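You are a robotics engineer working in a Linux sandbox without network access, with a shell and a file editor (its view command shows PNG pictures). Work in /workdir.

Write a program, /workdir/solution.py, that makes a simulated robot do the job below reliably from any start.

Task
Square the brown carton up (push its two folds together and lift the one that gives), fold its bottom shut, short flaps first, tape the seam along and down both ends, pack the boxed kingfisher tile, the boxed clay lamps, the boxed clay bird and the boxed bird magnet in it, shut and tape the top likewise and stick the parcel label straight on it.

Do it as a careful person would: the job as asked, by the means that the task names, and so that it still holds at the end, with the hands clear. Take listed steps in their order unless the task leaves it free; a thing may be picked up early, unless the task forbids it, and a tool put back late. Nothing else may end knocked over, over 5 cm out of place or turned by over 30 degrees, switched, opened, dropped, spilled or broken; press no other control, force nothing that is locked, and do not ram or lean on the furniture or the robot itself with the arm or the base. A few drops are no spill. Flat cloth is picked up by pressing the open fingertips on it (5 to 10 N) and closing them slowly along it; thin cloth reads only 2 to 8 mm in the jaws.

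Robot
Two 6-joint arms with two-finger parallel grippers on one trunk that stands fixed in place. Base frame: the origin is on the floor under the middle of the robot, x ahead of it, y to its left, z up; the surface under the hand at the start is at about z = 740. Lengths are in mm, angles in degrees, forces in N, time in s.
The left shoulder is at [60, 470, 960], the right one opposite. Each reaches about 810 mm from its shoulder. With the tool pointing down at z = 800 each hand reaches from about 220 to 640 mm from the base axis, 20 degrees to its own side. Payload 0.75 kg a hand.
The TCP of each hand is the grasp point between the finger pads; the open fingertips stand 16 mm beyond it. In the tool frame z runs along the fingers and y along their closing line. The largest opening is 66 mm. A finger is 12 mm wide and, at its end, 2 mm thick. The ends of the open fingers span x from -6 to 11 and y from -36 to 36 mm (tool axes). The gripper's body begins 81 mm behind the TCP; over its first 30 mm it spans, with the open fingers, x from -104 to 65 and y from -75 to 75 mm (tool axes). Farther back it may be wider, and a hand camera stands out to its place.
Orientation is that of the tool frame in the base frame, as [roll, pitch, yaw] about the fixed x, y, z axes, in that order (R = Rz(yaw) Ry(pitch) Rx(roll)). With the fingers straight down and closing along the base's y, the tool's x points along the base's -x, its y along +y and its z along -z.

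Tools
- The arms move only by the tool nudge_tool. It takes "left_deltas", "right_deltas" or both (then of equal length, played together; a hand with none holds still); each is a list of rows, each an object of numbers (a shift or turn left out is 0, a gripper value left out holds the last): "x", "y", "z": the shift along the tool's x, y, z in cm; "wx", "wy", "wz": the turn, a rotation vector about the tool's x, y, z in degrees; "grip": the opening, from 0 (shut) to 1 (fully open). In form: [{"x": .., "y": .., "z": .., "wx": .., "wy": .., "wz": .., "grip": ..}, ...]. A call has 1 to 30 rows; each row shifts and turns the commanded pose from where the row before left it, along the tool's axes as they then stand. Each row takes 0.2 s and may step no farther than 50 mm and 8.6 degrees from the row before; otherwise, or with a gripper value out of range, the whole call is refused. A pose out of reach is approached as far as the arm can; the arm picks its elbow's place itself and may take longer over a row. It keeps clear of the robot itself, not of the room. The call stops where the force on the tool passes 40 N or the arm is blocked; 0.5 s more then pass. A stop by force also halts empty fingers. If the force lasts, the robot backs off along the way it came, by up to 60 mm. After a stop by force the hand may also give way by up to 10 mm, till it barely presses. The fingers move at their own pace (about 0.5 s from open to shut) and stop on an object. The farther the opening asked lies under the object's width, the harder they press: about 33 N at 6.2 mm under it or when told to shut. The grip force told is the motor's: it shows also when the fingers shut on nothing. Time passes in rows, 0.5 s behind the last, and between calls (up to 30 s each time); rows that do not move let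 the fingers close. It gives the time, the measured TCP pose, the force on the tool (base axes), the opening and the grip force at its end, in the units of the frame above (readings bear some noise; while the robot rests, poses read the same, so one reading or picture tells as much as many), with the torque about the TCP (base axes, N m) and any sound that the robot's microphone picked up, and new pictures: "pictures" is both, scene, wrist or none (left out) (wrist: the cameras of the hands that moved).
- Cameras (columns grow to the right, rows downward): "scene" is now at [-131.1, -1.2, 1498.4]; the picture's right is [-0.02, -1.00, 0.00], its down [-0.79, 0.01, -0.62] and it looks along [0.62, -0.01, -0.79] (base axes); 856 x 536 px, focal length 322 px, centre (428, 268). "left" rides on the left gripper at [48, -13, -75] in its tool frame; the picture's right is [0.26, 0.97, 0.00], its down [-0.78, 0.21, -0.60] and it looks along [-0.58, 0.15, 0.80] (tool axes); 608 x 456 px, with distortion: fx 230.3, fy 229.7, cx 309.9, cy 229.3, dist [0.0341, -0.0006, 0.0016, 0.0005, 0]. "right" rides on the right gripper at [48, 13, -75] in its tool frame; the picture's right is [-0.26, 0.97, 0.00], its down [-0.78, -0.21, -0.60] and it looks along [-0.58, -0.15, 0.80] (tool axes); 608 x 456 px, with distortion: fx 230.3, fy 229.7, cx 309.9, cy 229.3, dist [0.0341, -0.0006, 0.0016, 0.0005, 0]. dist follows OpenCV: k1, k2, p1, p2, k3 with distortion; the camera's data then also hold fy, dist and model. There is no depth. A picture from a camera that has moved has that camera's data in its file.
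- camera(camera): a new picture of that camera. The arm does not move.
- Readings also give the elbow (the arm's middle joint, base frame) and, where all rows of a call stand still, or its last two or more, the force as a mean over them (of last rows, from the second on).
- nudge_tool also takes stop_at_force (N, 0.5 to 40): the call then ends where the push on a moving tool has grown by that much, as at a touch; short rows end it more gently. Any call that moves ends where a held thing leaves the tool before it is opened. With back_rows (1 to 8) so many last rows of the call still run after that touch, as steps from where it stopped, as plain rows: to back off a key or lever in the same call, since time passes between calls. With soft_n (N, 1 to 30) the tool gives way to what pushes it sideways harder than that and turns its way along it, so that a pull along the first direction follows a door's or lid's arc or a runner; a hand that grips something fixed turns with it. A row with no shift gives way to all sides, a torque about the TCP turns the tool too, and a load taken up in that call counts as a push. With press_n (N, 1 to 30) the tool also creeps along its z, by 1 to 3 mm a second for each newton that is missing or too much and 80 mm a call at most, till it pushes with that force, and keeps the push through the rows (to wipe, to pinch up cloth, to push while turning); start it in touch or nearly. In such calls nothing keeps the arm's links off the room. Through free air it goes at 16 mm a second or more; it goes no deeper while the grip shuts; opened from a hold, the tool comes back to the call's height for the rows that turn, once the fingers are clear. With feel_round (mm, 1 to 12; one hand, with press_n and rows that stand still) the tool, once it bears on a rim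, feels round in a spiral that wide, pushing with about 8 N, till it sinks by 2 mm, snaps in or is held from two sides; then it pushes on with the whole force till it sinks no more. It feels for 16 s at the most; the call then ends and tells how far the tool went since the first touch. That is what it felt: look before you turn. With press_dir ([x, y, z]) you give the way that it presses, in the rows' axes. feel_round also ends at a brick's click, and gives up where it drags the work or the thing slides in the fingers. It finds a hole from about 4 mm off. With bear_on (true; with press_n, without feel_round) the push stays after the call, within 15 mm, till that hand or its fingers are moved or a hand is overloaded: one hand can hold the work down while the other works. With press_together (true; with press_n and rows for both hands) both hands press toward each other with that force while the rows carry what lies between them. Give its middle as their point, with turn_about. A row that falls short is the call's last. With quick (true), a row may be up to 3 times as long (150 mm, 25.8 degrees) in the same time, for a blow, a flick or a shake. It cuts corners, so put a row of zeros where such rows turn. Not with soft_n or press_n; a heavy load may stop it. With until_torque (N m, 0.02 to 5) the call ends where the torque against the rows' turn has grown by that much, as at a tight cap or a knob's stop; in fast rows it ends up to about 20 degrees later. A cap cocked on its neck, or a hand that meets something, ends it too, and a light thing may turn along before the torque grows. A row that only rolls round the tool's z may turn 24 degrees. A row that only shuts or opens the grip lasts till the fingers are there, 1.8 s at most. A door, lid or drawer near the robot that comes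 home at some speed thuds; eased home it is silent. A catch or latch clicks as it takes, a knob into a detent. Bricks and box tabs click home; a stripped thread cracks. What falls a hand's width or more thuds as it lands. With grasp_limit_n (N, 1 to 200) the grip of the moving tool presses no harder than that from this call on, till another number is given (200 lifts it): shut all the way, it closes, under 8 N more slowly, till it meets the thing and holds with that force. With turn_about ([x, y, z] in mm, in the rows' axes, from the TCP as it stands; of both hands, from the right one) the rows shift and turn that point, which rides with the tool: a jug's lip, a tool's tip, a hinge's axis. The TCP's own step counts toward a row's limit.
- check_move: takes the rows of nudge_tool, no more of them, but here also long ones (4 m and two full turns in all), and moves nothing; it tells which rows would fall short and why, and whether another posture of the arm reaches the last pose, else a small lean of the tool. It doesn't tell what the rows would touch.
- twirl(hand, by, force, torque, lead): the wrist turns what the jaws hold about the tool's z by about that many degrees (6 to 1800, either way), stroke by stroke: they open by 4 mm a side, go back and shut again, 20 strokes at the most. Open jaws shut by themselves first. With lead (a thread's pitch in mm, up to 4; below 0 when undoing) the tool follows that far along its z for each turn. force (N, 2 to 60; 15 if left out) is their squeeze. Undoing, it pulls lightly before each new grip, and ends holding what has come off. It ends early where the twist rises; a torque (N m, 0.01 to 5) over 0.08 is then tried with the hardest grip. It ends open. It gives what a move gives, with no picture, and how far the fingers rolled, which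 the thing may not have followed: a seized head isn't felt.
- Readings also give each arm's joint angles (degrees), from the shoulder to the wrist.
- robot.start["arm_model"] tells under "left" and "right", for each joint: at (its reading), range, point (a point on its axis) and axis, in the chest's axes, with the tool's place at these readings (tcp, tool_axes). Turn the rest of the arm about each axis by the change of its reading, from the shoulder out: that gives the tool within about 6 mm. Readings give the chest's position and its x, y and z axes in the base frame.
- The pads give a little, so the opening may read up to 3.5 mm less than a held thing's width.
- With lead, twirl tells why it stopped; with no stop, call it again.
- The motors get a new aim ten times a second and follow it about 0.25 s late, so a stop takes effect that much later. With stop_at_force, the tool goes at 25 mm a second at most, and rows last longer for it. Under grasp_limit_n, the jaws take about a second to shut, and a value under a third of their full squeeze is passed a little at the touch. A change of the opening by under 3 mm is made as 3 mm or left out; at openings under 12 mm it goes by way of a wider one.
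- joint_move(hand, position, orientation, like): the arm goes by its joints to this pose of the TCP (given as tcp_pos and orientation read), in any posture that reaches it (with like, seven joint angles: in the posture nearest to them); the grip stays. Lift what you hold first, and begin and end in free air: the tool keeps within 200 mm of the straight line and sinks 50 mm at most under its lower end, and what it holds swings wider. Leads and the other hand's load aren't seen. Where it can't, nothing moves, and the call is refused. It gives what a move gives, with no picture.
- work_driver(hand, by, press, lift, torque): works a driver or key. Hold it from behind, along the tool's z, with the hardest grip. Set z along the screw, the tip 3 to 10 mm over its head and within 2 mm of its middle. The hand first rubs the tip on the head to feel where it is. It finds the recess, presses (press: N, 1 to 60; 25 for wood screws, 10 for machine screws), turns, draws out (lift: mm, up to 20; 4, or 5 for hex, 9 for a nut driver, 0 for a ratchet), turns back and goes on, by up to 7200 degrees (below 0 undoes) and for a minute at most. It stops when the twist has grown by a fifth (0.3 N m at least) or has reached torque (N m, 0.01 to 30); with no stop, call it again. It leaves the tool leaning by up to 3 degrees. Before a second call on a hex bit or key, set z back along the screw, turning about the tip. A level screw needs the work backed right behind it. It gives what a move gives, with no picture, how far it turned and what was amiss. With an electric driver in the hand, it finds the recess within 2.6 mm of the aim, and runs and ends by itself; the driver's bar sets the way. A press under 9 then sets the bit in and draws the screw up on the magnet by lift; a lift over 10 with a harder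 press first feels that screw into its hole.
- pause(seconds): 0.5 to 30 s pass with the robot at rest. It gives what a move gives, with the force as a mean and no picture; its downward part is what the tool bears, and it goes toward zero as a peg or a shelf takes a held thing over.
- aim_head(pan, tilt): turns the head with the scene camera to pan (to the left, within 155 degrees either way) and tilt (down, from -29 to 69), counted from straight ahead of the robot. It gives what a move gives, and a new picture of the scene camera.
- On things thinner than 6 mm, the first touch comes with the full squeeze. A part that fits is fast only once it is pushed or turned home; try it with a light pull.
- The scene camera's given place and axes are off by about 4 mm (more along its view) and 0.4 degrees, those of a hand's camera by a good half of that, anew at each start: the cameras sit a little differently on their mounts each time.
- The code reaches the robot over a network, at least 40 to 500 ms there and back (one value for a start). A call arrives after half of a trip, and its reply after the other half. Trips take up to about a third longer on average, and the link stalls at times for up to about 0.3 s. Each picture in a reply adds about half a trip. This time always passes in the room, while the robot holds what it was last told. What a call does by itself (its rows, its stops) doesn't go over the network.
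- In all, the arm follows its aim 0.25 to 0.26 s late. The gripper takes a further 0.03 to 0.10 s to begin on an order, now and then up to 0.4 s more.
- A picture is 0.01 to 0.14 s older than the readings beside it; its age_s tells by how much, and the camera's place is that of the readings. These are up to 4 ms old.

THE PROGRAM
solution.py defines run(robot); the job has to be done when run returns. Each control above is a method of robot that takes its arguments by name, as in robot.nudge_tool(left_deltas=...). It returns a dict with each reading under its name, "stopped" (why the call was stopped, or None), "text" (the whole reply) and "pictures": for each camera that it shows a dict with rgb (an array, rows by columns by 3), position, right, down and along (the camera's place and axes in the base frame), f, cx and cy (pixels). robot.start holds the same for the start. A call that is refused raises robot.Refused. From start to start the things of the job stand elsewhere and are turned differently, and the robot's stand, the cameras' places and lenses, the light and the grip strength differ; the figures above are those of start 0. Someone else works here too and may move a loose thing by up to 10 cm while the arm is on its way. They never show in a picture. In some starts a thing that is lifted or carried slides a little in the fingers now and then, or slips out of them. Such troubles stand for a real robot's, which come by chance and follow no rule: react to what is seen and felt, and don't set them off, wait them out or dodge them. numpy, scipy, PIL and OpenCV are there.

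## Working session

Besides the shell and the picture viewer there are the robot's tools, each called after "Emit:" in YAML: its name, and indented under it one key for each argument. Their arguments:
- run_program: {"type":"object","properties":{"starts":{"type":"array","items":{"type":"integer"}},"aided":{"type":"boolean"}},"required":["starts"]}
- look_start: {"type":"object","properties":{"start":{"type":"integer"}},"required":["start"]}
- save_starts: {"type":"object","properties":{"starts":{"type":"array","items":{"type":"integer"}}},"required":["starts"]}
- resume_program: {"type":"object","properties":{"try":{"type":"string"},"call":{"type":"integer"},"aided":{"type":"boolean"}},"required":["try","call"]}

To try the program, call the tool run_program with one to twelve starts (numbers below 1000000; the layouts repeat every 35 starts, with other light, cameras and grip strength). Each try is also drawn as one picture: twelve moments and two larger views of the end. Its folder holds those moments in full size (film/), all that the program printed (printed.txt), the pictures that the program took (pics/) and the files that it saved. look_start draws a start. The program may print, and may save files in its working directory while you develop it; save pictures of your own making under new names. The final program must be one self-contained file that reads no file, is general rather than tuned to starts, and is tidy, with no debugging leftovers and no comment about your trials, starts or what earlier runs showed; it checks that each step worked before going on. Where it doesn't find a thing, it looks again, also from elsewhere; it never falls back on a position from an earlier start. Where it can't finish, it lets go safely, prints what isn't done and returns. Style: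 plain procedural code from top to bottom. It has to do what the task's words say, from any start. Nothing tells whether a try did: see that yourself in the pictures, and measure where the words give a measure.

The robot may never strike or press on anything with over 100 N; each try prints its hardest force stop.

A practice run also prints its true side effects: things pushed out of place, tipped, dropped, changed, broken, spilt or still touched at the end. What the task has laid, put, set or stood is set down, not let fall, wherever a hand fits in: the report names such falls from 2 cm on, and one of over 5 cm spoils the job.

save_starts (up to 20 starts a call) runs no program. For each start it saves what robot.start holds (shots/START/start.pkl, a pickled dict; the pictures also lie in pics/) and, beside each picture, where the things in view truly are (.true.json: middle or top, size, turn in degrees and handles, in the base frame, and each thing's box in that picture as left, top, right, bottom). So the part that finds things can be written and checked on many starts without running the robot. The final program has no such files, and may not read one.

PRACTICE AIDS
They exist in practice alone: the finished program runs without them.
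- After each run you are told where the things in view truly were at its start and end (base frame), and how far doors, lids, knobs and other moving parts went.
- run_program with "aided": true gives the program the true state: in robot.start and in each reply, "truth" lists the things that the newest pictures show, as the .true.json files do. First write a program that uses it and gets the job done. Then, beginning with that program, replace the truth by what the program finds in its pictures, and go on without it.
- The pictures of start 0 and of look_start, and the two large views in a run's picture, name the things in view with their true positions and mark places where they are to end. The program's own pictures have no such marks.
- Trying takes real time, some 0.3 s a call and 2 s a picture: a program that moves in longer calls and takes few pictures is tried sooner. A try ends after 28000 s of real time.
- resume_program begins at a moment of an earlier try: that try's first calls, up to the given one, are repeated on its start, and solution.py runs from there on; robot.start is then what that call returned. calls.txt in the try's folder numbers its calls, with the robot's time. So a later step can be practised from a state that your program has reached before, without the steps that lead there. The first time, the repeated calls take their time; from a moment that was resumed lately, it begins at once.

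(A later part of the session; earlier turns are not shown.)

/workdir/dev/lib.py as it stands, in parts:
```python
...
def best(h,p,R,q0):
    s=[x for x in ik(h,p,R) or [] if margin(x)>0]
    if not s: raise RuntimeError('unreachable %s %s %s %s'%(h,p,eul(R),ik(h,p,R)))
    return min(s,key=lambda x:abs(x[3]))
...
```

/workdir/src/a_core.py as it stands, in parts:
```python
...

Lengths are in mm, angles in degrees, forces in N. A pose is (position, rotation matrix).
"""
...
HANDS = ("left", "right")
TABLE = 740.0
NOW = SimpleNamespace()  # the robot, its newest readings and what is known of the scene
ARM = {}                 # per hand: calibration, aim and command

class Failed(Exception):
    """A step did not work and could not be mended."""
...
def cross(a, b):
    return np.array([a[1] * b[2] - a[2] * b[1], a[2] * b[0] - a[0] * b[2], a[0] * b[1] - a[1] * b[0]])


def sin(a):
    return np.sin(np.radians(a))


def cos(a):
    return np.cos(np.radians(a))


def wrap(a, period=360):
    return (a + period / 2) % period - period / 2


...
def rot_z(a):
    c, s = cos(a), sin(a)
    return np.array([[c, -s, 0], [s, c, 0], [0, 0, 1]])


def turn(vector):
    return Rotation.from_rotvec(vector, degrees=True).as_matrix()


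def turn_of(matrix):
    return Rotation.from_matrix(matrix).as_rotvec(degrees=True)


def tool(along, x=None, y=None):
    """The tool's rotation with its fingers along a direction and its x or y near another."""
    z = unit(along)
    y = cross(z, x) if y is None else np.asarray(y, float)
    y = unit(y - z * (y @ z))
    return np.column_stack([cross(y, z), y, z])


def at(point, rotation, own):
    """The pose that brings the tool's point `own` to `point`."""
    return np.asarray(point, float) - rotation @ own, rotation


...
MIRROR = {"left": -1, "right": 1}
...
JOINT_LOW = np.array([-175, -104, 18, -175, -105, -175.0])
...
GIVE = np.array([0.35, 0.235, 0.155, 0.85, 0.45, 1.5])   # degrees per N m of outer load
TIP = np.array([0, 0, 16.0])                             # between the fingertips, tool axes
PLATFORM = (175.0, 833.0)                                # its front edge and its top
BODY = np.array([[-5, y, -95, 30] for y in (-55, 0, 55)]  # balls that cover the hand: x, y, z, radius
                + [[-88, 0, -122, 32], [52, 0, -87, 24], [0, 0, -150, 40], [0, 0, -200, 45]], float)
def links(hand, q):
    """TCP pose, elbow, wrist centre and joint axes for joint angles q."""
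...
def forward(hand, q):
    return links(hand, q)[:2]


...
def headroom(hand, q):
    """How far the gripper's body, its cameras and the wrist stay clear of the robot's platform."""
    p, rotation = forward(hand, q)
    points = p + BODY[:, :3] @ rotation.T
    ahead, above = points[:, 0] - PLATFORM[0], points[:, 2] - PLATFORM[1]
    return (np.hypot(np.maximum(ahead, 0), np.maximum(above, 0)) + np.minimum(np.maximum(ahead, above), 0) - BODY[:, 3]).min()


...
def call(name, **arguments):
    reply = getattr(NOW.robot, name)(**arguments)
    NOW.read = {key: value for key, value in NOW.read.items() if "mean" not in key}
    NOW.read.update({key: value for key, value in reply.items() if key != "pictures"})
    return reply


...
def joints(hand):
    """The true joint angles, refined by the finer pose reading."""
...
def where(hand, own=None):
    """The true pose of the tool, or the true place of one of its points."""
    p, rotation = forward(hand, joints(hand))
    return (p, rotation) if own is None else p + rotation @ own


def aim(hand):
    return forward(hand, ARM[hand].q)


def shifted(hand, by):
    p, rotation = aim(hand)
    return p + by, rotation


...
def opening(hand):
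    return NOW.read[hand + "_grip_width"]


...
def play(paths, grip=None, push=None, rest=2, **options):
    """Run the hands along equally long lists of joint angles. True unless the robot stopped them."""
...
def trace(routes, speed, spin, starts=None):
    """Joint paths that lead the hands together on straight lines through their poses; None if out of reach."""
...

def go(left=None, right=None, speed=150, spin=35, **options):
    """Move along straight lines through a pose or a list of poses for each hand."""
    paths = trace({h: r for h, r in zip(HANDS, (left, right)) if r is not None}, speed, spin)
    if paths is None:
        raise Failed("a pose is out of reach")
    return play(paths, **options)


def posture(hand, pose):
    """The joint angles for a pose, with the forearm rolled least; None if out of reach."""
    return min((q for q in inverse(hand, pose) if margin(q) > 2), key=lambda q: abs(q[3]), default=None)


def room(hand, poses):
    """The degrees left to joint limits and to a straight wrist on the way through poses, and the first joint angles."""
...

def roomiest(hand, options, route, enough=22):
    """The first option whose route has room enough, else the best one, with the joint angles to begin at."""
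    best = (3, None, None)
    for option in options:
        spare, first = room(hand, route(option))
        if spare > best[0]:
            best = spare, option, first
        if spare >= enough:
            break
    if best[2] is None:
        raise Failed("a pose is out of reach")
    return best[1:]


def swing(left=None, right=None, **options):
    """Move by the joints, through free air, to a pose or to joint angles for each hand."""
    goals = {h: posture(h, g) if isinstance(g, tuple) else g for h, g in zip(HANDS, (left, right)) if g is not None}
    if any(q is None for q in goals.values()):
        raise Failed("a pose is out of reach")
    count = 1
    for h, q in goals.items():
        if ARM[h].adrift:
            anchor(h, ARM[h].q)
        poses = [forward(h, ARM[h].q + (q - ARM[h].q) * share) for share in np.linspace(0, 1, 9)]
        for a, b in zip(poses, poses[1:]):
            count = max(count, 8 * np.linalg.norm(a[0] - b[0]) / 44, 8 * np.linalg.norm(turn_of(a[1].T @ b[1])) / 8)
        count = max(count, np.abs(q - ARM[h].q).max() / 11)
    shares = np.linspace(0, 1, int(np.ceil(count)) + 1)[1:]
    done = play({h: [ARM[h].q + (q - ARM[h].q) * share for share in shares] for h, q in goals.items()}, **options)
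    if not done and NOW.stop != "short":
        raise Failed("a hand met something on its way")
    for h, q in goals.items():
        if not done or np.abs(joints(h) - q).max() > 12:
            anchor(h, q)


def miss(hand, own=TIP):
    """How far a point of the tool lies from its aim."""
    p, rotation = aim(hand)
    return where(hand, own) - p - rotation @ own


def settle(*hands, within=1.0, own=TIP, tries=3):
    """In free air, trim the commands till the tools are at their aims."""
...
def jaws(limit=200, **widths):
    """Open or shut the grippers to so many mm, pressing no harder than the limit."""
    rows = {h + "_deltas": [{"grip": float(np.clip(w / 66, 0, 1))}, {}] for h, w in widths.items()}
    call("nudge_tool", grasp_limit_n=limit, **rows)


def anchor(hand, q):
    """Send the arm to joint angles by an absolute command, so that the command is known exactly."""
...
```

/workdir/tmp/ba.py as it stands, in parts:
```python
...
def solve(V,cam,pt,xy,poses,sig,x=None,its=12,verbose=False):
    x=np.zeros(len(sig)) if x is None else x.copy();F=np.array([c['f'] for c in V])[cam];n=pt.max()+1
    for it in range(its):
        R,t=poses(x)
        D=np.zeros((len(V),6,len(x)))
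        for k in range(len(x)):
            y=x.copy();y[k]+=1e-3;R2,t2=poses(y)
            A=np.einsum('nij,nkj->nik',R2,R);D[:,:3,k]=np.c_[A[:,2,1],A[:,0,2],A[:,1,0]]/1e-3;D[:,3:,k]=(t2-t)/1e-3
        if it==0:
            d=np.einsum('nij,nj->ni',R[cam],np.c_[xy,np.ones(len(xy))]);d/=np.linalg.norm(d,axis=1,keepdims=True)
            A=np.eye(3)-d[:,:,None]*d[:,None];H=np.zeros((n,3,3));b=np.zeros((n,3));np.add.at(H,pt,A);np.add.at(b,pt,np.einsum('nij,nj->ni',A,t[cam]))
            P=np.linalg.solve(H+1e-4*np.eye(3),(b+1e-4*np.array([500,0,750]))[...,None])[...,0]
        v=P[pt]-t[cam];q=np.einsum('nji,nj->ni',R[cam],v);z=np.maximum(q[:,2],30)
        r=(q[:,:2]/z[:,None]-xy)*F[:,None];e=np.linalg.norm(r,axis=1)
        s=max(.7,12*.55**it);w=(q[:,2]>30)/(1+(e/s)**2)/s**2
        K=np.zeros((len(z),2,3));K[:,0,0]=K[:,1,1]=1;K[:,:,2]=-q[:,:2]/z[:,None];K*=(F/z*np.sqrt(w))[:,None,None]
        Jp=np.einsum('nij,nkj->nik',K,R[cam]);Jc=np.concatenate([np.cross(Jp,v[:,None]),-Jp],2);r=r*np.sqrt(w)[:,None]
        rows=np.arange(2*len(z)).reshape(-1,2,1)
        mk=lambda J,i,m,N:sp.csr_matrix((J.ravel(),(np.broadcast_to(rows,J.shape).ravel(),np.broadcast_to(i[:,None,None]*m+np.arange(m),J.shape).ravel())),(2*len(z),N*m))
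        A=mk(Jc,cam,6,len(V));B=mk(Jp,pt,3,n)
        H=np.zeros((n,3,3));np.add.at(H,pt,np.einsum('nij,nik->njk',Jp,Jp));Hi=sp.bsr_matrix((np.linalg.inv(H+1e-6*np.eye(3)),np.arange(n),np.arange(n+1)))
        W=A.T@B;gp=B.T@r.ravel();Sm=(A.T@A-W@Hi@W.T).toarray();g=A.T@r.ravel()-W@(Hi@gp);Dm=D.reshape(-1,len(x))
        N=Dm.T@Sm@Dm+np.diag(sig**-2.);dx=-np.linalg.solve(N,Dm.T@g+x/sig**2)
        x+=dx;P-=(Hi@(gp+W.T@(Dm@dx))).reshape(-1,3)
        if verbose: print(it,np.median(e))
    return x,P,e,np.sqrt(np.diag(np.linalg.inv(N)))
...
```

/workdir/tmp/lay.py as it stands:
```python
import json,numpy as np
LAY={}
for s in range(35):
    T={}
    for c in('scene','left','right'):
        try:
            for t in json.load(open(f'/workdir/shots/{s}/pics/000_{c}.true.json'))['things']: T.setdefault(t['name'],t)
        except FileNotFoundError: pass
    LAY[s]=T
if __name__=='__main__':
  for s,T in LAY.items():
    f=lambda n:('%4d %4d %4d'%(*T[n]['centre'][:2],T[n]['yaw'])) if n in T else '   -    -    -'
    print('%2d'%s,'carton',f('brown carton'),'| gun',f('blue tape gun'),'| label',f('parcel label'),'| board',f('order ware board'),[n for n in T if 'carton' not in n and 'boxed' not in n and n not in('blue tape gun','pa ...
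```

```bash
cd /workdir; cat > src/b_camera.py <<'E'


# ---------------------------------------------------------------- the cameras

SURVEY = np.array([[39, 19, 80, -12, 77, 2], [75, -17, 137, -61, 70, -32], [51, -13, 111, -9, 47, 37],
                   [42, 3, 96, 9, 47, 154], [33, 36, 60, -2, 89, 108], [-8, 29, 81, 28, 109, 23],
                   [5, -24, 156, 77, 42, 59], [-48, -35, 155, 51, 56, 63]], float)  # varied postures over the table
CAMERA_DOUBT = {"scene": [0.4] * 3 + [4] * 3, "left": [0.25] * 3 + [2.5] * 3 + [2] * 6,
                "right": [0.25] * 3 + [2.5] * 3 + [2] * 6}  # turn and shift on the mount, then the joints' offsets


def camera_pose(view, error):
    """Where a camera truly was, given its error on the mount and its arm's joint offsets."""
    p, rotation = view.mount
    p, rotation = p + rotation @ error[3:6], rotation @ turn(error[:3])
    if view.name == "scene":
        return p, rotation
    tcp, axes = forward(view.name, view.q + error[6:])
    return tcp + axes @ p, axes @ rotation


def picture(name):
    """A new picture, with its camera's lens and true pose."""
    data = call("camera", camera=name)["pictures"][name]
    u, _, v = np.linalg.svd(np.column_stack([data["right"], data["down"], data["along"]]))
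    view = SimpleNamespace(name=name, rgb=np.ascontiguousarray(data["rgb"], np.uint8),
                           focal=np.array([data["f"], data.get("fy", data["f"])]),
                           middle=np.array([data["cx"], data["cy"]]), lens=np.array(data.get("dist", np.zeros(5)), float),
                           mount=(np.array(data["position"], float), u @ v),
                           arms={hand: (joints(hand), opening(hand)) for hand in HANDS})
    if name in HANDS:
        view.q = joints(name) - ARM[name].offset
        tcp, axes = forward(name, view.q)
        view.mount = axes.T @ (view.mount[0] - tcp), axes.T @ view.mount[1]
    view.eye, view.axes = camera_pose(view, NOW.error[name])
    return view


def distort(view, x, y):
    k1, k2, p1, p2, k3 = view.lens
    r = np.minimum(x * x + y * y, 9)
    gain = 1 + r * (k1 + r * (k2 + r * k3))
    return x * gain + 2 * p1 * x * y + p2 * (r + 2 * x * x), y * gain + p1 * (r + 2 * y * y) + 2 * p2 * x * y


def project(view, points):
    """The pixels of points; far outside the picture for points behind the camera."""
    local = (points - view.eye) @ view.axes
    depth = np.maximum(local[..., 2], 1e-3)
    return np.stack(distort(view, local[..., 0] / depth, local[..., 1] / depth), -1) * view.focal + view.middle


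def rays(view, pixels):
    """The lines of sight through pixels, in the camera's axes, at depth 1."""
    seen = (np.asarray(pixels, float) - view.middle) / view.focal
    true = seen.copy()
    for _ in range(8):
        true += seen - np.stack(distort(view, true[..., 0], true[..., 1]), -1)
    return np.concatenate([true, np.ones_like(true[..., :1])], -1)


def on_level(view, pixels, z):
    """Where the lines of sight through pixels meet the height z."""
    lines = rays(view, pixels) @ view.axes.T
    return view.eye + lines * (z - view.eye[2]) / np.minimum(lines[..., 2:], -1e-3)


def landmarks(views):
    """Spots that three or more views show: per sighting the view, the spot's number and the line of sight."""
    sift, lines, marks, pairs = cv2.SIFT_create(1300, contrastThreshold=0.015), [], [], []
    for view in views:
        light = cv2.erode(cv2.GaussianBlur(view.rgb.max(2), (0, 0), 1.5), np.ones((7, 7))) > 55
        spots, mark = sift.detectAndCompute(cv2.cvtColor(view.rgb, cv2.COLOR_RGB2GRAY), light.astype(np.uint8))
        lines.append(rays(view, np.array([spot.pt for spot in spots]).reshape(-1, 2)))
        marks.append(np.sqrt(mark / mark.sum(1, keepdims=True)) if spots else None)
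    first = np.cumsum([0] + [len(line) for line in lines])
    for i, a in enumerate(views):
        for j, b in enumerate(views[:i]):
            if min(len(lines[i]), len(lines[j])) < 12:
                continue
            alike = marks[i] @ marks[j].T
            best, (second, top) = alike.argmax(1), np.partition(alike, -2, axis=1)[:, -2:].T
            mine = np.flatnonzero((1 - top < 0.64 * (1 - second)) & (alike.argmax(0)[best] == np.arange(len(best))))
            normal = np.cross(lines[i][mine] @ a.axes.T, b.eye - a.eye)
            other = lines[j][best[mine]] @ b.axes.T
            mine = mine[np.abs((normal * other).sum(1)) < 0.15 * np.linalg.norm(normal, axis=1) * np.linalg.norm(other, axis=1)]
            if len(mine) >= 12:
                good = cv2.findEssentialMat(lines[i][mine, :2], lines[j][best[mine], :2], np.eye(3), cv2.RANSAC, 0.99, 0.005)[1]
                if good is not None and good.sum() >= 12:
                    mine = mine[good.ravel() > 0]
                    pairs.append([first[i] + mine, first[j] + best[mine]])
    if not pairs:
        raise Failed("the cameras show too little to find their places")
    pairs = np.hstack(pairs)
    count, spot = connected_components(sparse.coo_matrix((np.ones(pairs.shape[1]), pairs), (first[-1],) * 2), directed=False)
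    seer = np.repeat(np.arange(len(views)), np.diff(first))
    sightings, seers = np.bincount(spot), np.bincount(np.unique(spot * 100 + seer) // 100, minlength=count)
    keep = ((sightings >= 3) & (sightings == seers))[spot]
    return seer[keep], np.unique(spot[keep], return_inverse=True)[1], np.vstack(lines)[keep]


def blocks(values, column, columns):
    """A sparse matrix that has each small block of values in rows of its own, at the block column given."""
    return sparse.bsr_matrix((values, column, np.arange(len(values) + 1)),
                             (len(values) * values.shape[1], columns * values.shape[2])).tocsr()


def calibrate(views):
    """Find the joints' offsets and the cameras' errors that make all views agree (bundle adjustment)."""
    seer, spot, line = landmarks(views)
    doubt = np.concatenate(list(CAMERA_DOUBT.values()))
    part = {"scene": slice(0, 6), "left": slice(6, 18), "right": slice(18, 30)}
    error, count, focal = np.zeros(30), spot.max() + 1, np.array([view.focal[0] for view in views])[seer]

    def summed(values):
        total = np.zeros((count,) + values.shape[1:])
        np.add.at(total, spot, values)
        return total

    for step in range(14):
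        effect = np.zeros((len(views), 6, 30))
        for i, view in enumerate(views):
            view.eye, view.axes = camera_pose(view, error[part[view.name]])
            for k in np.arange(30)[part[view.name]]:
                eye, axes = camera_pose(view, (error + 1e-3 * np.eye(30)[k])[part[view.name]])
                effect[i, :, k] = np.r_[(axes @ view.axes.T)[[2, 0, 1], [1, 2, 0]], eye - view.eye] / 1e-3
        eye, axes = np.array([v.eye for v in views])[seer], np.array([v.axes for v in views])[seer]
        if step == 0:
            along = np.einsum("nij,nj->ni", axes, line) / np.linalg.norm(line, axis=1, keepdims=True)
            across = np.eye(3) - along[:, :, None] * along[:, None]
            points = np.linalg.solve(summed(across) + 1e-4 * np.eye(3),
                                     summed(across @ eye[..., None]) + 1e-4 * np.array([[500], [0], [TABLE]]))[..., 0]
        offset = points[spot] - eye
        local = np.einsum("nji,nj->ni", axes, offset)
        depth = np.maximum(local[:, 2:], 30)
        wrong = (local[:, :2] / depth - line[:, :2]) * focal[:, None]
        weight = (local[:, 2] > 30) / np.sqrt(max(0.7, 12 * 0.55 ** step) ** 2 + (wrong ** 2).sum(1))
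        slope = np.concatenate([np.tile(np.eye(2), (len(spot), 1, 1)), (-local[:, :2] / depth)[..., None]], 2)
        by_point = np.einsum("nij,nkj->nik", slope, axes) * (focal * weight / depth[:, 0])[:, None, None]
        by_view = blocks(np.concatenate([np.cross(by_point, offset[:, None]), -by_point], 2), seer, len(views))
        by_error, rest = by_view @ effect.reshape(-1, 30), (wrong * weight[:, None]).ravel()
        ease = blocks(np.linalg.inv(summed(by_point.transpose(0, 2, 1) @ by_point) + 1e-6 * np.eye(3)), np.arange(count), count)
        by_point = blocks(by_point, spot, count)
        shared, pull = by_point.T @ by_error, by_point.T @ rest
        change = -np.linalg.solve(by_error.T @ by_error - shared.T @ (ease @ shared) + np.diag(doubt ** -2.0),
                                  by_error.T @ rest - shared.T @ (ease @ pull) + error / doubt ** 2)
        error += change
        points -= (ease @ (pull + shared @ change)).reshape(-1, 3)
    NOW.error = {name: error[part[name]] for name in part}
    for view in views:
        view.eye, view.axes = camera_pose(view, NOW.error[view.name])
    return np.median(np.linalg.norm(wrong, axis=1)), points


def survey():
    """Look at the table from many postures and calibrate arms and cameras by it. Gives the views."""
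    NOW.error = {name: np.zeros(len(doubt)) for name, doubt in CAMERA_DOUBT.items()}
    call("aim_head", pan=0, tilt=50)
    views = []
    for q in SURVEY:
        swing(q, q, rest=3)
        views += [picture(hand) for hand in HANDS]
    views.append(picture("scene"))
    NOW.calibration = calibrate(views)
    for hand in HANDS:
        ARM[hand].offset = NOW.error[hand][6:]
        ARM[hand].q = ARM[hand].q + ARM[hand].offset
    return views
E
cat > tmp/t.py <<'E'
exec(open('/workdir/src/a_core.py').read());exec(open('/workdir/src/b_camera.py').read())
np.set_printoptions(precision=0,suppress=True)
S=np.vstack([[39,2,87,0,91,39],SURVEY])
for a,b in zip(S,S[1:]):
    P=np.vstack([(lambda p:np.vstack([p[0]+BODY[:,:3]@p[1].T,p[0]+p[1]@TIP]))(forward('left',a+(b-a)*s)) for s in np.linspace(0,1,20)])
    print(P.min(0),P.max(0),min(headroom('left',a+(b-a)*s) for s in np.linspace(0,1,20)).round())
from lay import LAY
import itertools
for s,T in LAY.items():
    G=[t for n,t in T.items() if n.startswith('boxed')]
    def rect(t,g=0):
        return (tuple(t['centre'][:2]),(t['size'][0]+g,t['size'][1]+g),t['yaw'])
    gap=min([next(g for g in range(0,200,2) if cv2.rotatedRectangleIntersection(rect(a,g),rect(b,g))[0] or g>=198) for a,b in itertools.combinations(G,2)] or [0])
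    print(s,len(G),'gap',gap,'reach',[int(np.hypot(t['centre'][0]-60,t['centre'][1]-470)) for t in G],[t['size'] for t in G] if s<2 else '',end=' | ' if s%2==0 else '\n')
E
cd tmp; python3 t.py
```

```text
[296. 139. 967.] [ 492.  292. 1263.] 292.0
[119. 113. 967.] [ 492.  302. 1178.] 146.0
[119. 149. 983.] [ 348.  302. 1224.] 146.0
[ 241.  122. 1033.] [ 418.  271. 1224.] 257.0
[322. 120. 922.] [ 547.  276. 1210.] 275.0
[422. 144. 916.] [ 567.  537. 1137.] 297.0
[205. 295. 926.] [ 549.  537. 1105.] 88.0
[151. 308. 926.] [ 318.  599. 1090.] 88.0
0 4 gap 14 reach [536, 333, 407, 503] [[85.0, 54.0, 26.0], [96.0, 50.0, 30.0], [62.0, 42.0, 36.0], [58.0, 46.0, 22.0]] | 1 4 gap 18 reach [449, 269, 287, 360] [[85.0, 54.0, 26.0], [96.0, 50.0, 30.0], [62.0, 42.0, 36.0], [58.0, 46.0, 22.0]]
2 4 gap 20 reach [267, 470, 302, 459]  | 3 4 gap 18 reach [364, 474, 314, 346] 
4 4 gap 34 reach [373, 571, 311, 407]  | 5 4 gap 48 reach [369, 502, 444, 633] 
6 4 gap 36 reach [459, 467, 345, 500]  | 7 4 gap 28 reach [329, 462, 335, 548] 
8 4 gap 38 reach [484, 388, 337, 470]  | 9 4 gap 24 reach [256, 337, 331, 490] 
10 4 gap 36 reach [485, 371, 357, 489]  | 11 4 gap 50 reach [334, 564, 399, 607] 
12 4 gap 60 reach [393, 546, 338, 458]  | 13 4 gap 26 reach [409, 581, 475, 525] 
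14 4 gap 26 reach [319, 504, 468, 480]  | 15 4 gap 100 reach [317, 538, 303, 483] 
16 4 gap 50 reach [379, 562, 349, 517]  | 17 4 gap 30 reach [431, 504, 311, 444] 
18 4 gap 36 reach [288, 489, 396, 567]  | 19 4 gap 42 reach [306, 575, 355, 477] 
20 4 gap 38 reach [294, 547, 357, 425]  | 21 4 gap 22 reach [578, 504, 321, 414] 
22 4 gap 40 reach [358, 502, 540, 503]  | 23 4 gap 36 reach [331, 547, 546, 439] 
24 4 gap 24 reach [427, 393, 267, 231]  | 25 4 gap 52 reach [281, 508, 418, 403] 
26 4 gap 24 reach [291, 522, 377, 295]  | 27 4 gap 24 reach [266, 469, 258, 468] 
28 4 gap 34 reach [381, 293, 547, 497]  | 29 4 gap 60 reach [426, 296, 535, 419] 
30 4 gap 38 reach [340, 552, 532, 444]  | 31 4 gap 52 reach [433, 564, 395, 323] 
32 4 gap 26 reach [575, 537, 421, 285]  | 33 4 gap 44 reach [284, 461, 345, 462] 
34 4 gap 38 reach [333, 478, 319, 430]  | 
```

```bash
cd /workdir; python3 - <<'E'
s=open('src/a_core.py').read()
s=s.replace('''def at(point, rotation, own):''','''def leaning(toward, tilt, roll=0):
    """The tool's rotation with its fingers down and its body leaning by `tilt` toward a level direction."""
    return tool(-toward * sin(tilt) - Z * cos(tilt), x=toward * cos(tilt) - Z * sin(tilt)) @ rot_z(roll)


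def at(point, rotation, own=TIP):''')
s=s.replace('''TIP = np.array([0, 0, 16.0])                             # between the fingertips, tool axes
''','').replace('''TABLE = 740.0
''','''TABLE = 740.0
TIP = np.array([0, 0, 16.0])  # between the fingertips, tool axes
''')
s=s.replace('''NOW = SimpleNamespace()  # the robot, its newest readings and what is known of the scene
ARM = {}                 # per hand''','''NOW = SimpleNamespace()       # the robot, its newest readings and what is known of the scene
ARM = {}                      # per hand''')
a=s.index('def go(left');b=s.index('def posture(')
s=s[:a]+'''def by_hand(left, right):
    return {hand: value for hand, value in zip(HANDS, (left, right)) if value is not None}


def go(left=None, right=None, speed=150, spin=35, **options):
    """Move along straight lines through a pose or a list of poses for each hand."""
    paths = trace(by_hand(left, right), speed, spin)
    if paths is None:
        raise Failed("a pose is out of reach")
    if not play(paths, **options):
        raise Failed("a move was stopped: " + NOW.stop)


def both(routes, first, last=None, **options):
    """Move both hands to one pose of their routes, or along a stretch of them."""
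    go(*[routes[hand][first] if last is None else routes[hand][first:last] for hand in HANDS], **options)


'''+s[b:]
a=s.index('def swing(');b=s.index('def miss(')
s=s[:a]+'''def glide(goals, **options):
    """Move evenly by the joints to the angles given per hand."""
    count = 1
    for hand, q in goals.items():
        poses = [forward(hand, ARM[hand].q + (q - ARM[hand].q) * share) for share in np.linspace(0, 1, 9)]
        for a, b in zip(poses, poses[1:]):
            count = max(count, 8 * np.linalg.norm(a[0] - b[0]) / 44, np.linalg.norm(turn_of(a[1].T @ b[1])))
        count = max(count, np.abs(q - ARM[hand].q).max() / 11)
    shares = np.linspace(0, 1, int(np.ceil(count)) + 1)[1:]
    done = play({h: [ARM[h].q + (q - ARM[h].q) * share for share in shares] for h, q in goals.items()}, **options)
    if not done and NOW.stop != "short":
        raise Failed("a move was stopped: " + NOW.stop)
    for hand, q in goals.items():
        if not done or np.abs(joints(hand) - q).max() > 12:
            anchor(hand, q)


def swing(left=None, right=None, **options):
    """Move by the joints through free air. Rows cannot pass a straight wrist, so a short joint move does."""
    goals = by_hand(left, right)
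    for hand in goals:
        if ARM[hand].adrift:
            anchor(hand, ARM[hand].q)
    straight = {h: ARM[h].q + (q - ARM[h].q) * ARM[h].q[4] / (ARM[h].q[4] - q[4]) for h, q in goals.items() if ARM[h].q[4] * q[4] < 0}
    if straight:
        bend = {hand: np.eye(6)[4] * 13 * np.sign(goals[hand][4]) for hand in straight}
        glide({h: straight[h] - bend[h] if h in straight else (ARM[h].q + q) / 2 for h, q in goals.items()}, **options)
        for hand in straight:
            anchor(hand, straight[hand] + bend[hand])
    glide(goals, **options)


def balls(hand, q, width):
    """Middles and radii of balls that cover fingers, gripper and forearm."""
    p, rotation, elbow, wrist, _ = links(hand, q)
    fingers = [[0, side * (width / 2 + out), z, radius] for side in (-1, 1) for out, z, radius in ((0, 10, 8), (4, -10, 15), (8, -35, 22), (10, -62, 27))]
    own = np.vstack([fingers, BODY])
    forearm = wrist + np.outer(np.linspace(0.2, 1, 5), elbow - wrist)
    return np.vstack([p + own[:, :3] @ rotation.T, forearm]), np.r_[own[:, 3], [45] * 5]


def outside(points, block):
    """How far points lie outside a block given as (middle, axes, half sizes); below zero within it."""
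    over = np.abs((points - block[0]) @ block[1]) - block[2]
    return np.linalg.norm(np.maximum(over, 0), axis=-1) + np.minimum(over.max(-1), 0)


def clearances(postures, blocks):
    """For joint angles of both arms: how clear each is of each block, and how clear they are of each other."""
    (a, a_size), (b, b_size) = [balls(hand, postures[hand], opening(hand)) for hand in HANDS]
    apart = (np.linalg.norm(a[:, None] - b, axis=2) - a_size[:, None] - b_size).min()
    return np.array([apart - 15] + [(outside(p, block) - size).min() for p, size in ((a, a_size), (b, b_size)) for block in blocks])


def travel(left=None, right=None, **options):
    """Move to joint angles by a way that keeps clear of the things on the table, raising the arms as need be."""
    goals, blocks = by_hand(left, right), obstacles()
    start = {hand: ARM[hand].q for hand in HANDS}
    end = {**start, **goals}
    needed = np.minimum(20, np.minimum(clearances(start, blocks), clearances(end, blocks)) - 2)

    def aside(postures, up, out):
        return {h: np.maximum(q - [out, up, 0, 0, 0, 0], JOINT_LOW + 5) if h in goals else q for h, q in postures.items()}

    best = (-np.inf, None)
    detours = [(0, 0), (12, 0), (0, 14), (12, 14), (25, 0), (25, 25), (40, 15)]
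    for first, last in sorted(((a, b) for a in detours for b in detours), key=lambda pair: np.sum(pair)):
        stops = [start] + [aside(start, *first)] * any(first) + [aside(end, *last)] * any(last) + [end]
        spare = min((clearances({h: a[h] + (b[h] - a[h]) * share for h in HANDS}, blocks) - needed).min()
                    for a, b in zip(stops, stops[1:])
                    for share in np.linspace(0, 1, 3 + int(max(np.abs(a[h] - b[h]).max() for h in HANDS) / 7)))
        if spare > best[0] + 1:
            best = spare, stops
        if spare >= 0:
            break
    for stop in best[1][1:]:
        swing(*[stop[h] if h in goals else None for h in HANDS], rest=2 if stop is end else 0, **options)


'''+s[b:]
a=s.index('def roomiest(');b=s.index('def glide(')
s=s[:a]+'''def roomiest(hand, options, route, enough=22):
    """The first option whose route has room enough, else the best one: its route, first joint angles and the option."""
    best = (3, None, None)
    for option in options:
        spare, first = room(hand, route(option))
        if spare > best[0]:
            best = spare, first, option
        if spare >= enough:
            break
    if best[1] is None:
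        raise Failed("a pose is out of reach")
    return route(best[2]), best[1], best[2]


def begin_both(options, route, enough=22, **more):
    """Choose a route for each hand, go to where they begin and give the routes."""
    chosen = {hand: roomiest(hand, options, lambda option: route(hand, option), enough) for hand in HANDS}
    travel(*[chosen[hand][1] for hand in HANDS], **more)
    return {hand: chosen[hand][0] for hand in HANDS}


'''+s[b:]
open('src/a_core.py','w').write(s)
s=open('src/b_camera.py').read().replace('def blocks(','def block_matrix(').replace('= blocks(','= block_matrix(')
open('src/b_camera.py','w').write(s)
E
cat > src/e_steps.py <<'E'


# ---------------------------------------------------------------- squaring up

def close_in(hover, find, within=6):
    """Hover at a thing and look again from there, till it lies where it was last seen."""
    for _ in range(4):
        hover()
        if find() < within:
            return
    raise Failed("a thing would not keep still")


def open_carton(edge_height):
    """Push the two folds together and lift the right one till the walls stand."""
    corner, edge = np.array([6, 0, 16.0]), np.array([0, -33, 16.0])
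    ARM["left"].push_at, ARM["right"].push_at = corner, edge

    def lifter(point, tilt):
        _, e, n = sleeve()
        return at(point, tool(-e * sin(tilt) - Z * cos(tilt), x=-n), edge)

    def at_folds(out, left_up, right_up):
        c, e, n = sleeve()
        return (at(c - e * (105 + out) - n * 35 + Z * left_up, tool(e * sin(20) - Z * cos(20), x=e), corner),
                lifter(c + e * (255 + out) - n * 35 + Z * right_up, 18))

    def hover():
        high, low = at_folds(8, 150, 150), at_folds(6, 40, 40)
        if where("right", edge)[2] > TABLE + 60:
            travel(*[room(hand, [a, b])[1] for hand, a, b in zip(HANDS, high, low)], grip={"left": 0, "right": 66})
        go(*low)

    close_in(hover, find_flat)
    c, e, n = sleeve()
    go(*at_folds(6, 20, 25))
    go(*at_folds(5, 4.1, edge_height), speed=30, push={"left": -3 * Z})
    settle("right", own=edge, within=0.7)
    go(*at_folds(0, 4.1, edge_height), speed=20)
    for push in (10, 22):
        go(aim("left"), aim("right"), push={"left": e * push - 5 * Z, "right": -e * push})
    hinge = c + 105 * e - 35 * n + 3.5 * Z

    def raise_wall(angle, push, stop=True):
        wall = e * cos(angle) + Z * sin(angle)
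        go(aim("left") if stop else None, lifter(hinge + 150 * wall + e * 4 * (angle > 70), 18 + 0.3 * angle),
           speed=50, push={"left": e * push - 5 * Z, "right": -wall * push})

    for angle, push in ((4, 24), (7, 24), (11, 20), (16, 12), (25, 6), (45, 4), (68, 3)):
        raise_wall(angle, push)
    raise_wall(73, 8, stop=False)
    go(left=shifted("left", -e * 5), push={"left": 0 * Z}, speed=60)
    go(left=shifted("left", Z * 25 - e * 12), speed=60)
    go(left=shifted("left", Z * 130 - e * 40))
    for angle in (80, 90):
        raise_wall(angle, 8, stop=False)
    NOW.box.shear = 86


def flap_grip():
    """Where the left bottom flap of the lying carton is pinched."""
    c, e, n = sleeve()
    return c - e * 105 + 75 * (e * cos(NOW.box.shear) + Z * sin(NOW.box.shear)) - n * 100.5 + Z * 3.5


def stand_carton():
    """Pinch the left bottom flap, overbend the creases, and stand the carton bottom up with both hands."""
    ARM["left"].push_at = np.zeros(3)
    goal = np.r_[work_place(), 963.5]

    def pinching(e, pitch):
        n = cross(Z, e)
        return tool(n * cos(pitch) - Z * sin(pitch), x=-Z * cos(pitch) - n * sin(pitch))

    def flip(hand, pitch, point):
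        """From the pinch up and round to the work place; the right jaws let their flap turn."""
        e, middle, poses = sleeve()[1], point + sleeve()[1] * LONG, []
        for share in np.linspace(0, 1, 10):
            side = rot_z(wrap(-90 - NOW.box.az) * share) @ e
            place = middle + (goal - middle) * share + Z * (40 - 25 * share + 45 * sin(180 * share))
            poses.append((place + side * LONG * MIRROR[hand], pinching(side, pitch + share * (90 if hand == "left" else 35))))
        return poses

    def route(hand, pitch, point):
        e = sleeve()[1]
        place, rotation = point + e * LONG * (1 + MIRROR[hand]), pinching(e, pitch)
        return [(place - rotation[:, 2] * 70 + e * 30 * MIRROR[hand] + Z * 40, rotation),
                (place - rotation[:, 2] * 60, rotation), (place, rotation)] + flip(hand, pitch, point)

    left, first, pitch = roomiest("left", (35, 28, 42, 50), lambda pitch: route("left", pitch, flap_grip()), 12)
    travel(left=first, grip={"left": 66})
    close_in(lambda: go(left=route("left", pitch, flap_grip())[1]), find_sleeve, 12)
    point, (_, e, n) = flap_grip(), sleeve()
    go(left=route("left", pitch, point)[2], speed=60)
    settle("left", own=np.zeros(3), within=2)
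    jaws(20, left=0)
    if not 1.2 < opening("left") < 8:
        raise Failed("the left hand missed the flap")
    notch = np.r_[(point + e * 211 + n * 66.5)[:2], 893]
    go(right=at(notch, tool(-e - Z, x=-n), ARM["right"].push_at), speed=50, push={"right": 0 * Z})
    for angles in ((7, 14, 21, 28, 35, 43), (35, 28, 21, 14, 7, 1)):
        go(left=[(point + 210 * (Z * sin(a) + e * (1 - cos(a))), pinching(e, pitch)) for a in angles], speed=100, rest=4)
    go(right=shifted("right", Z * 30 + e * 25), speed=60)
    point = point + e * 8
    go(left=(point, pinching(e, pitch)))
    NOW.box.middle, NOW.box.shear = np.r_[(point + e * 105 + n * 100.5)[:2], TABLE], 90
    ARM["right"].push_at = np.zeros(3)
    right, first, _ = roomiest("right", (35, 42, 50, 58), lambda pitch: route("right", pitch, point), 12)
    travel(right=first)
    go(right=right[1])
    go(right=right[2], speed=60)
    jaws(5, right=0)
    go(flip("left", pitch, point), right[3:], speed=120, spin=30)
    go(*[shifted(hand, -Z * 16) for hand in HANDS], speed=40)
    jaws(left=30, right=30)
    go(*[shifted(hand, -aim(hand)[1][:, 2] * 70) for hand in HANDS])
    NOW.box = carton_state(work_place(), -90, "bottom up")


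# ---------------------------------------------------------------- the flaps

def lead_in(angle):
    """Places (out, up) from a flap's hinge for a fingertip that gets under the splayed flap and raises it."""
    if angle > -8:
        return [(25, 42)]
    return [(FLAP * sin(-angle) + 22, FLAP * cos(angle) - 16)] + [(FLAP * sin(-a) + 7, FLAP * cos(a) - 16) for a in np.linspace(angle, -10, 3)]


def fold_short_flaps(farthest, seconds):
    """Fold both short flaps deep into the carton and hold them, so that they stay down."""
    top, e, m = lid()
    lead = lead_in(min(NOW.box.flaps[:2]))

    def route(hand, sway):
        out = e * MIRROR[hand]

        def pose(x, z, angle=0):
            rotation = turn(e * (sway + np.interp(angle, [90, 150], [0, 9 - sway]))) @ leaning(out, np.interp(angle, [95, 150], [25, 1]), 90 * MIRROR[hand])
            return at(top + out * (LONG + x) + Z * (z - 5.75) + m * 8, rotation)

        arc = np.r_[np.linspace(0, farthest, 11), np.linspace(farthest, 60, 6)[1:]]
        return ([pose(lead[0][0], 110)] + [pose(*place) for place in lead]
                + [pose(4 * cos(a) - 42 * sin(a), 42 * cos(a) + 2 * sin(a), a) for a in arc] + [pose(-10, 110)])

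    for hand in HANDS:
        ARM[hand].push_at = TIP
    routes = begin_both((0, 8, -8), route, 10, grip={"left": 0, "right": 0})
    both(routes, 1, speed=120)
    both(routes, 2, -6, speed=70)
    call("pause", seconds=seconds)
    both(routes, -6, 99, speed=90)
    NOW.box.flaps[:2] = 86


def fold_long_flaps(seconds):
    """Fold both long flaps over the short ones and hold them; they spring back about half way."""
    top, e, m = lid()
    lead = lead_in(min(NOW.box.flaps[2:]))

    def route(hand, option):
        out, rotation = -m * MIRROR[hand], leaning(rot_z(option[0]) @ e * MIRROR[hand], option[1])
        arc = np.r_[np.linspace(0, 94, 7), 70, 50, 30]
        places = [(lead[0][0], 100)] + lead + [(5 * cos(a) - 48 * sin(a), 48 * cos(a) + 5 * sin(a)) for a in arc] + [(0, 100)]
        return [at(top + out * (WIDE + x) + Z * (z - 1.75), rotation) for x, z in places]

    routes = begin_both([(0, 43), (10, 43), (-10, 43), (0, 50), (20, 45), (-20, 45)], route, 15, grip={"left": 0, "right": 0})
    both(routes, 1, speed=120)
    both(routes, 2, -4, speed=60)
    call("pause", seconds=seconds)
    both(routes, -4, 99, speed=80)
    NOW.box.flaps[2:] = 48


def fold_flaps():
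    find_carton()
    fold_short_flaps(152, 12)
    find_carton()
    fold_long_flaps(10)
    find_carton()


def splay_flaps():
    """Bend the four top flaps outward, out of the gripper's way."""
    for short in (True, False):
        find_carton()
        top, e, m = lid()

        def route(hand, sway):
            side = e * MIRROR[hand]
            out, half, farthest = (side, LONG, 80) if short else (-m * MIRROR[hand], WIDE, 105)
            poses = []
            for a in np.r_[-18, np.linspace(0, farthest, 7)]:
                tilt = np.interp(a, [0, farthest], [5, 15] if short else [28, 15])
                rotation = leaning(rot_z(sway) @ side, tilt, 90 * MIRROR[hand] * short - sway)
                poses.append(at(top + out * (half + 55 * sin(a) - 5 * cos(a)) + Z * (55 * cos(a) + 3 * sin(a) - 1.75 - 4 * short), rotation))
            return [(poses[0][0] + Z * 55, poses[0][1])] + poses + [(poses[-1][0] + Z * 105 + side * 20, poses[-1][1])]

        for hand in HANDS:
            ARM[hand].push_at = TIP
        routes = begin_both((0, 20, -20, 40, -40), route, 10, grip={"left": 0, "right": 0})
        both(routes, 1, speed=100)
        both(routes, 2, -1, speed=70)
        call("pause", seconds=2)
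        both(routes, -1, speed=90)
        NOW.box.flaps[slice(0, 2) if short else slice(2, 4)] = -39 if short else -53


# ---------------------------------------------------------------- moving the carton

def clasping(hand, point, e, sway, tilt, out=0):
    """The pose that lays the back of the shut fingers against the end wall beside a point in the carton."""
    side = e * MIRROR[hand]
    return at(point + side * (LONG + out), turn(e * sway) @ leaning(side, tilt, 90 * MIRROR[hand]), finger_back(hand))


def finger_back(hand):
    return TIP + Y * 2 * MIRROR[hand]


def squeeze(e, newtons):
    return {hand: -e * MIRROR[hand] * newtons for hand in HANDS}


def carry_clasped(stations, options, lead):
    """Clasp the end walls and carry the carton through stations: (point, azimuth of e, roll about e)."""
    def route(hand, option):
        def pose(station, up=0, out=0):
            return clasping(hand, station[0] + Z * up, rot_z(station[1]) @ X, option[0] * MIRROR[hand] ** lead + station[2], option[1], out)

        return ([pose(stations[0], 60, 45), pose(stations[0], 0, 14)] + [pose(station) for station in stations]
                + [pose(stations[-1], 0, 15), pose(stations[-1], 60, 45)])

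    for hand in HANDS:
        ARM[hand].push_at = finger_back(hand)
    routes = begin_both(options, route, 18, grip={"left": 0, "right": 0})
    both(routes, 1)
    both(routes, 2, speed=40, push=squeeze(rot_z(stations[0][1]) @ X, 9))
    both(routes, 3, -2, speed=70, spin=22, push=squeeze(rot_z(stations[-1][1]) @ X, 9), rest=3)
    both(routes, -2, speed=60, push=squeeze(X, 0))
    both(routes, -1)


def shift_carton(place, az):
    """Bring the standing carton to a place and a heading."""
    box = NOW.box
    start, goal = lid()[0] - Z * 42, np.r_[place, lid()[0][2] - 42]
    lift = 8 if box.stance == "bottom up" else 0
    stations = ([(start, box.az, 0)] + [(start + (goal - start) * s + Z * lift, box.az + (az - box.az) * s, 0) for s in np.linspace(0, 1, 5)]
                + [(goal, az, 0)])
    carry_clasped(stations, [(sway, tilt) for tilt in (27, 35) for sway in (0, 15, -15, 30, -30, 45, -45)], 0)
    box.middle, box.az = np.r_[place, TABLE], az
    find_carton()


def roll_carton(stance):
    """Roll the carton a quarter turn away from the robot: most of it in the air, the rest over its edge."""
    box = NOW.box
    _, e, m = lid()
    before, after = (118.5, 78.5) if stance == "on its side" else (78.5, 60.0)  # the hands' height over the table
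    start = box.middle + Z * before + m * 7.25 * (stance == "upright") * -1
    goal = np.r_[roll_place(), TABLE]
    high, stations = np.hypot(before, after) + 6, [(start, box.az, 35), (start + Z * 15, box.az, 35)]
    for roll in (18, 35, 52, 70, 80, 90):
        clear = before * cos(roll) + after * sin(roll) + {70: 1, 80: 0, 90: -4}.get(roll, 8)
        back = before - (before * sin(max(roll, 70)) - after * cos(max(roll, 70)))
        share = min(roll / 52, 1)
        place = (start * [1, 1, 0] + Z * TABLE) * (1 - share) + (goal - X * back) * share
        stations.append((place + Z * clear, box.az + (-90 - box.az) * share, 35 - min(roll, 80)))
    tilts = (28, 35, 42) if stance == "on its side" else (42, 48, 36, 30)
    carry_clasped(stations, [(sway, tilt) for tilt in tilts for sway in (0, -8, 8, -15, 15)], 0)
    NOW.box = carton_state(goal[:2] + [7.25 * (stance == "on its side"), 0], -90, stance)
    find_carton()
E
```

```text
(no output)
```

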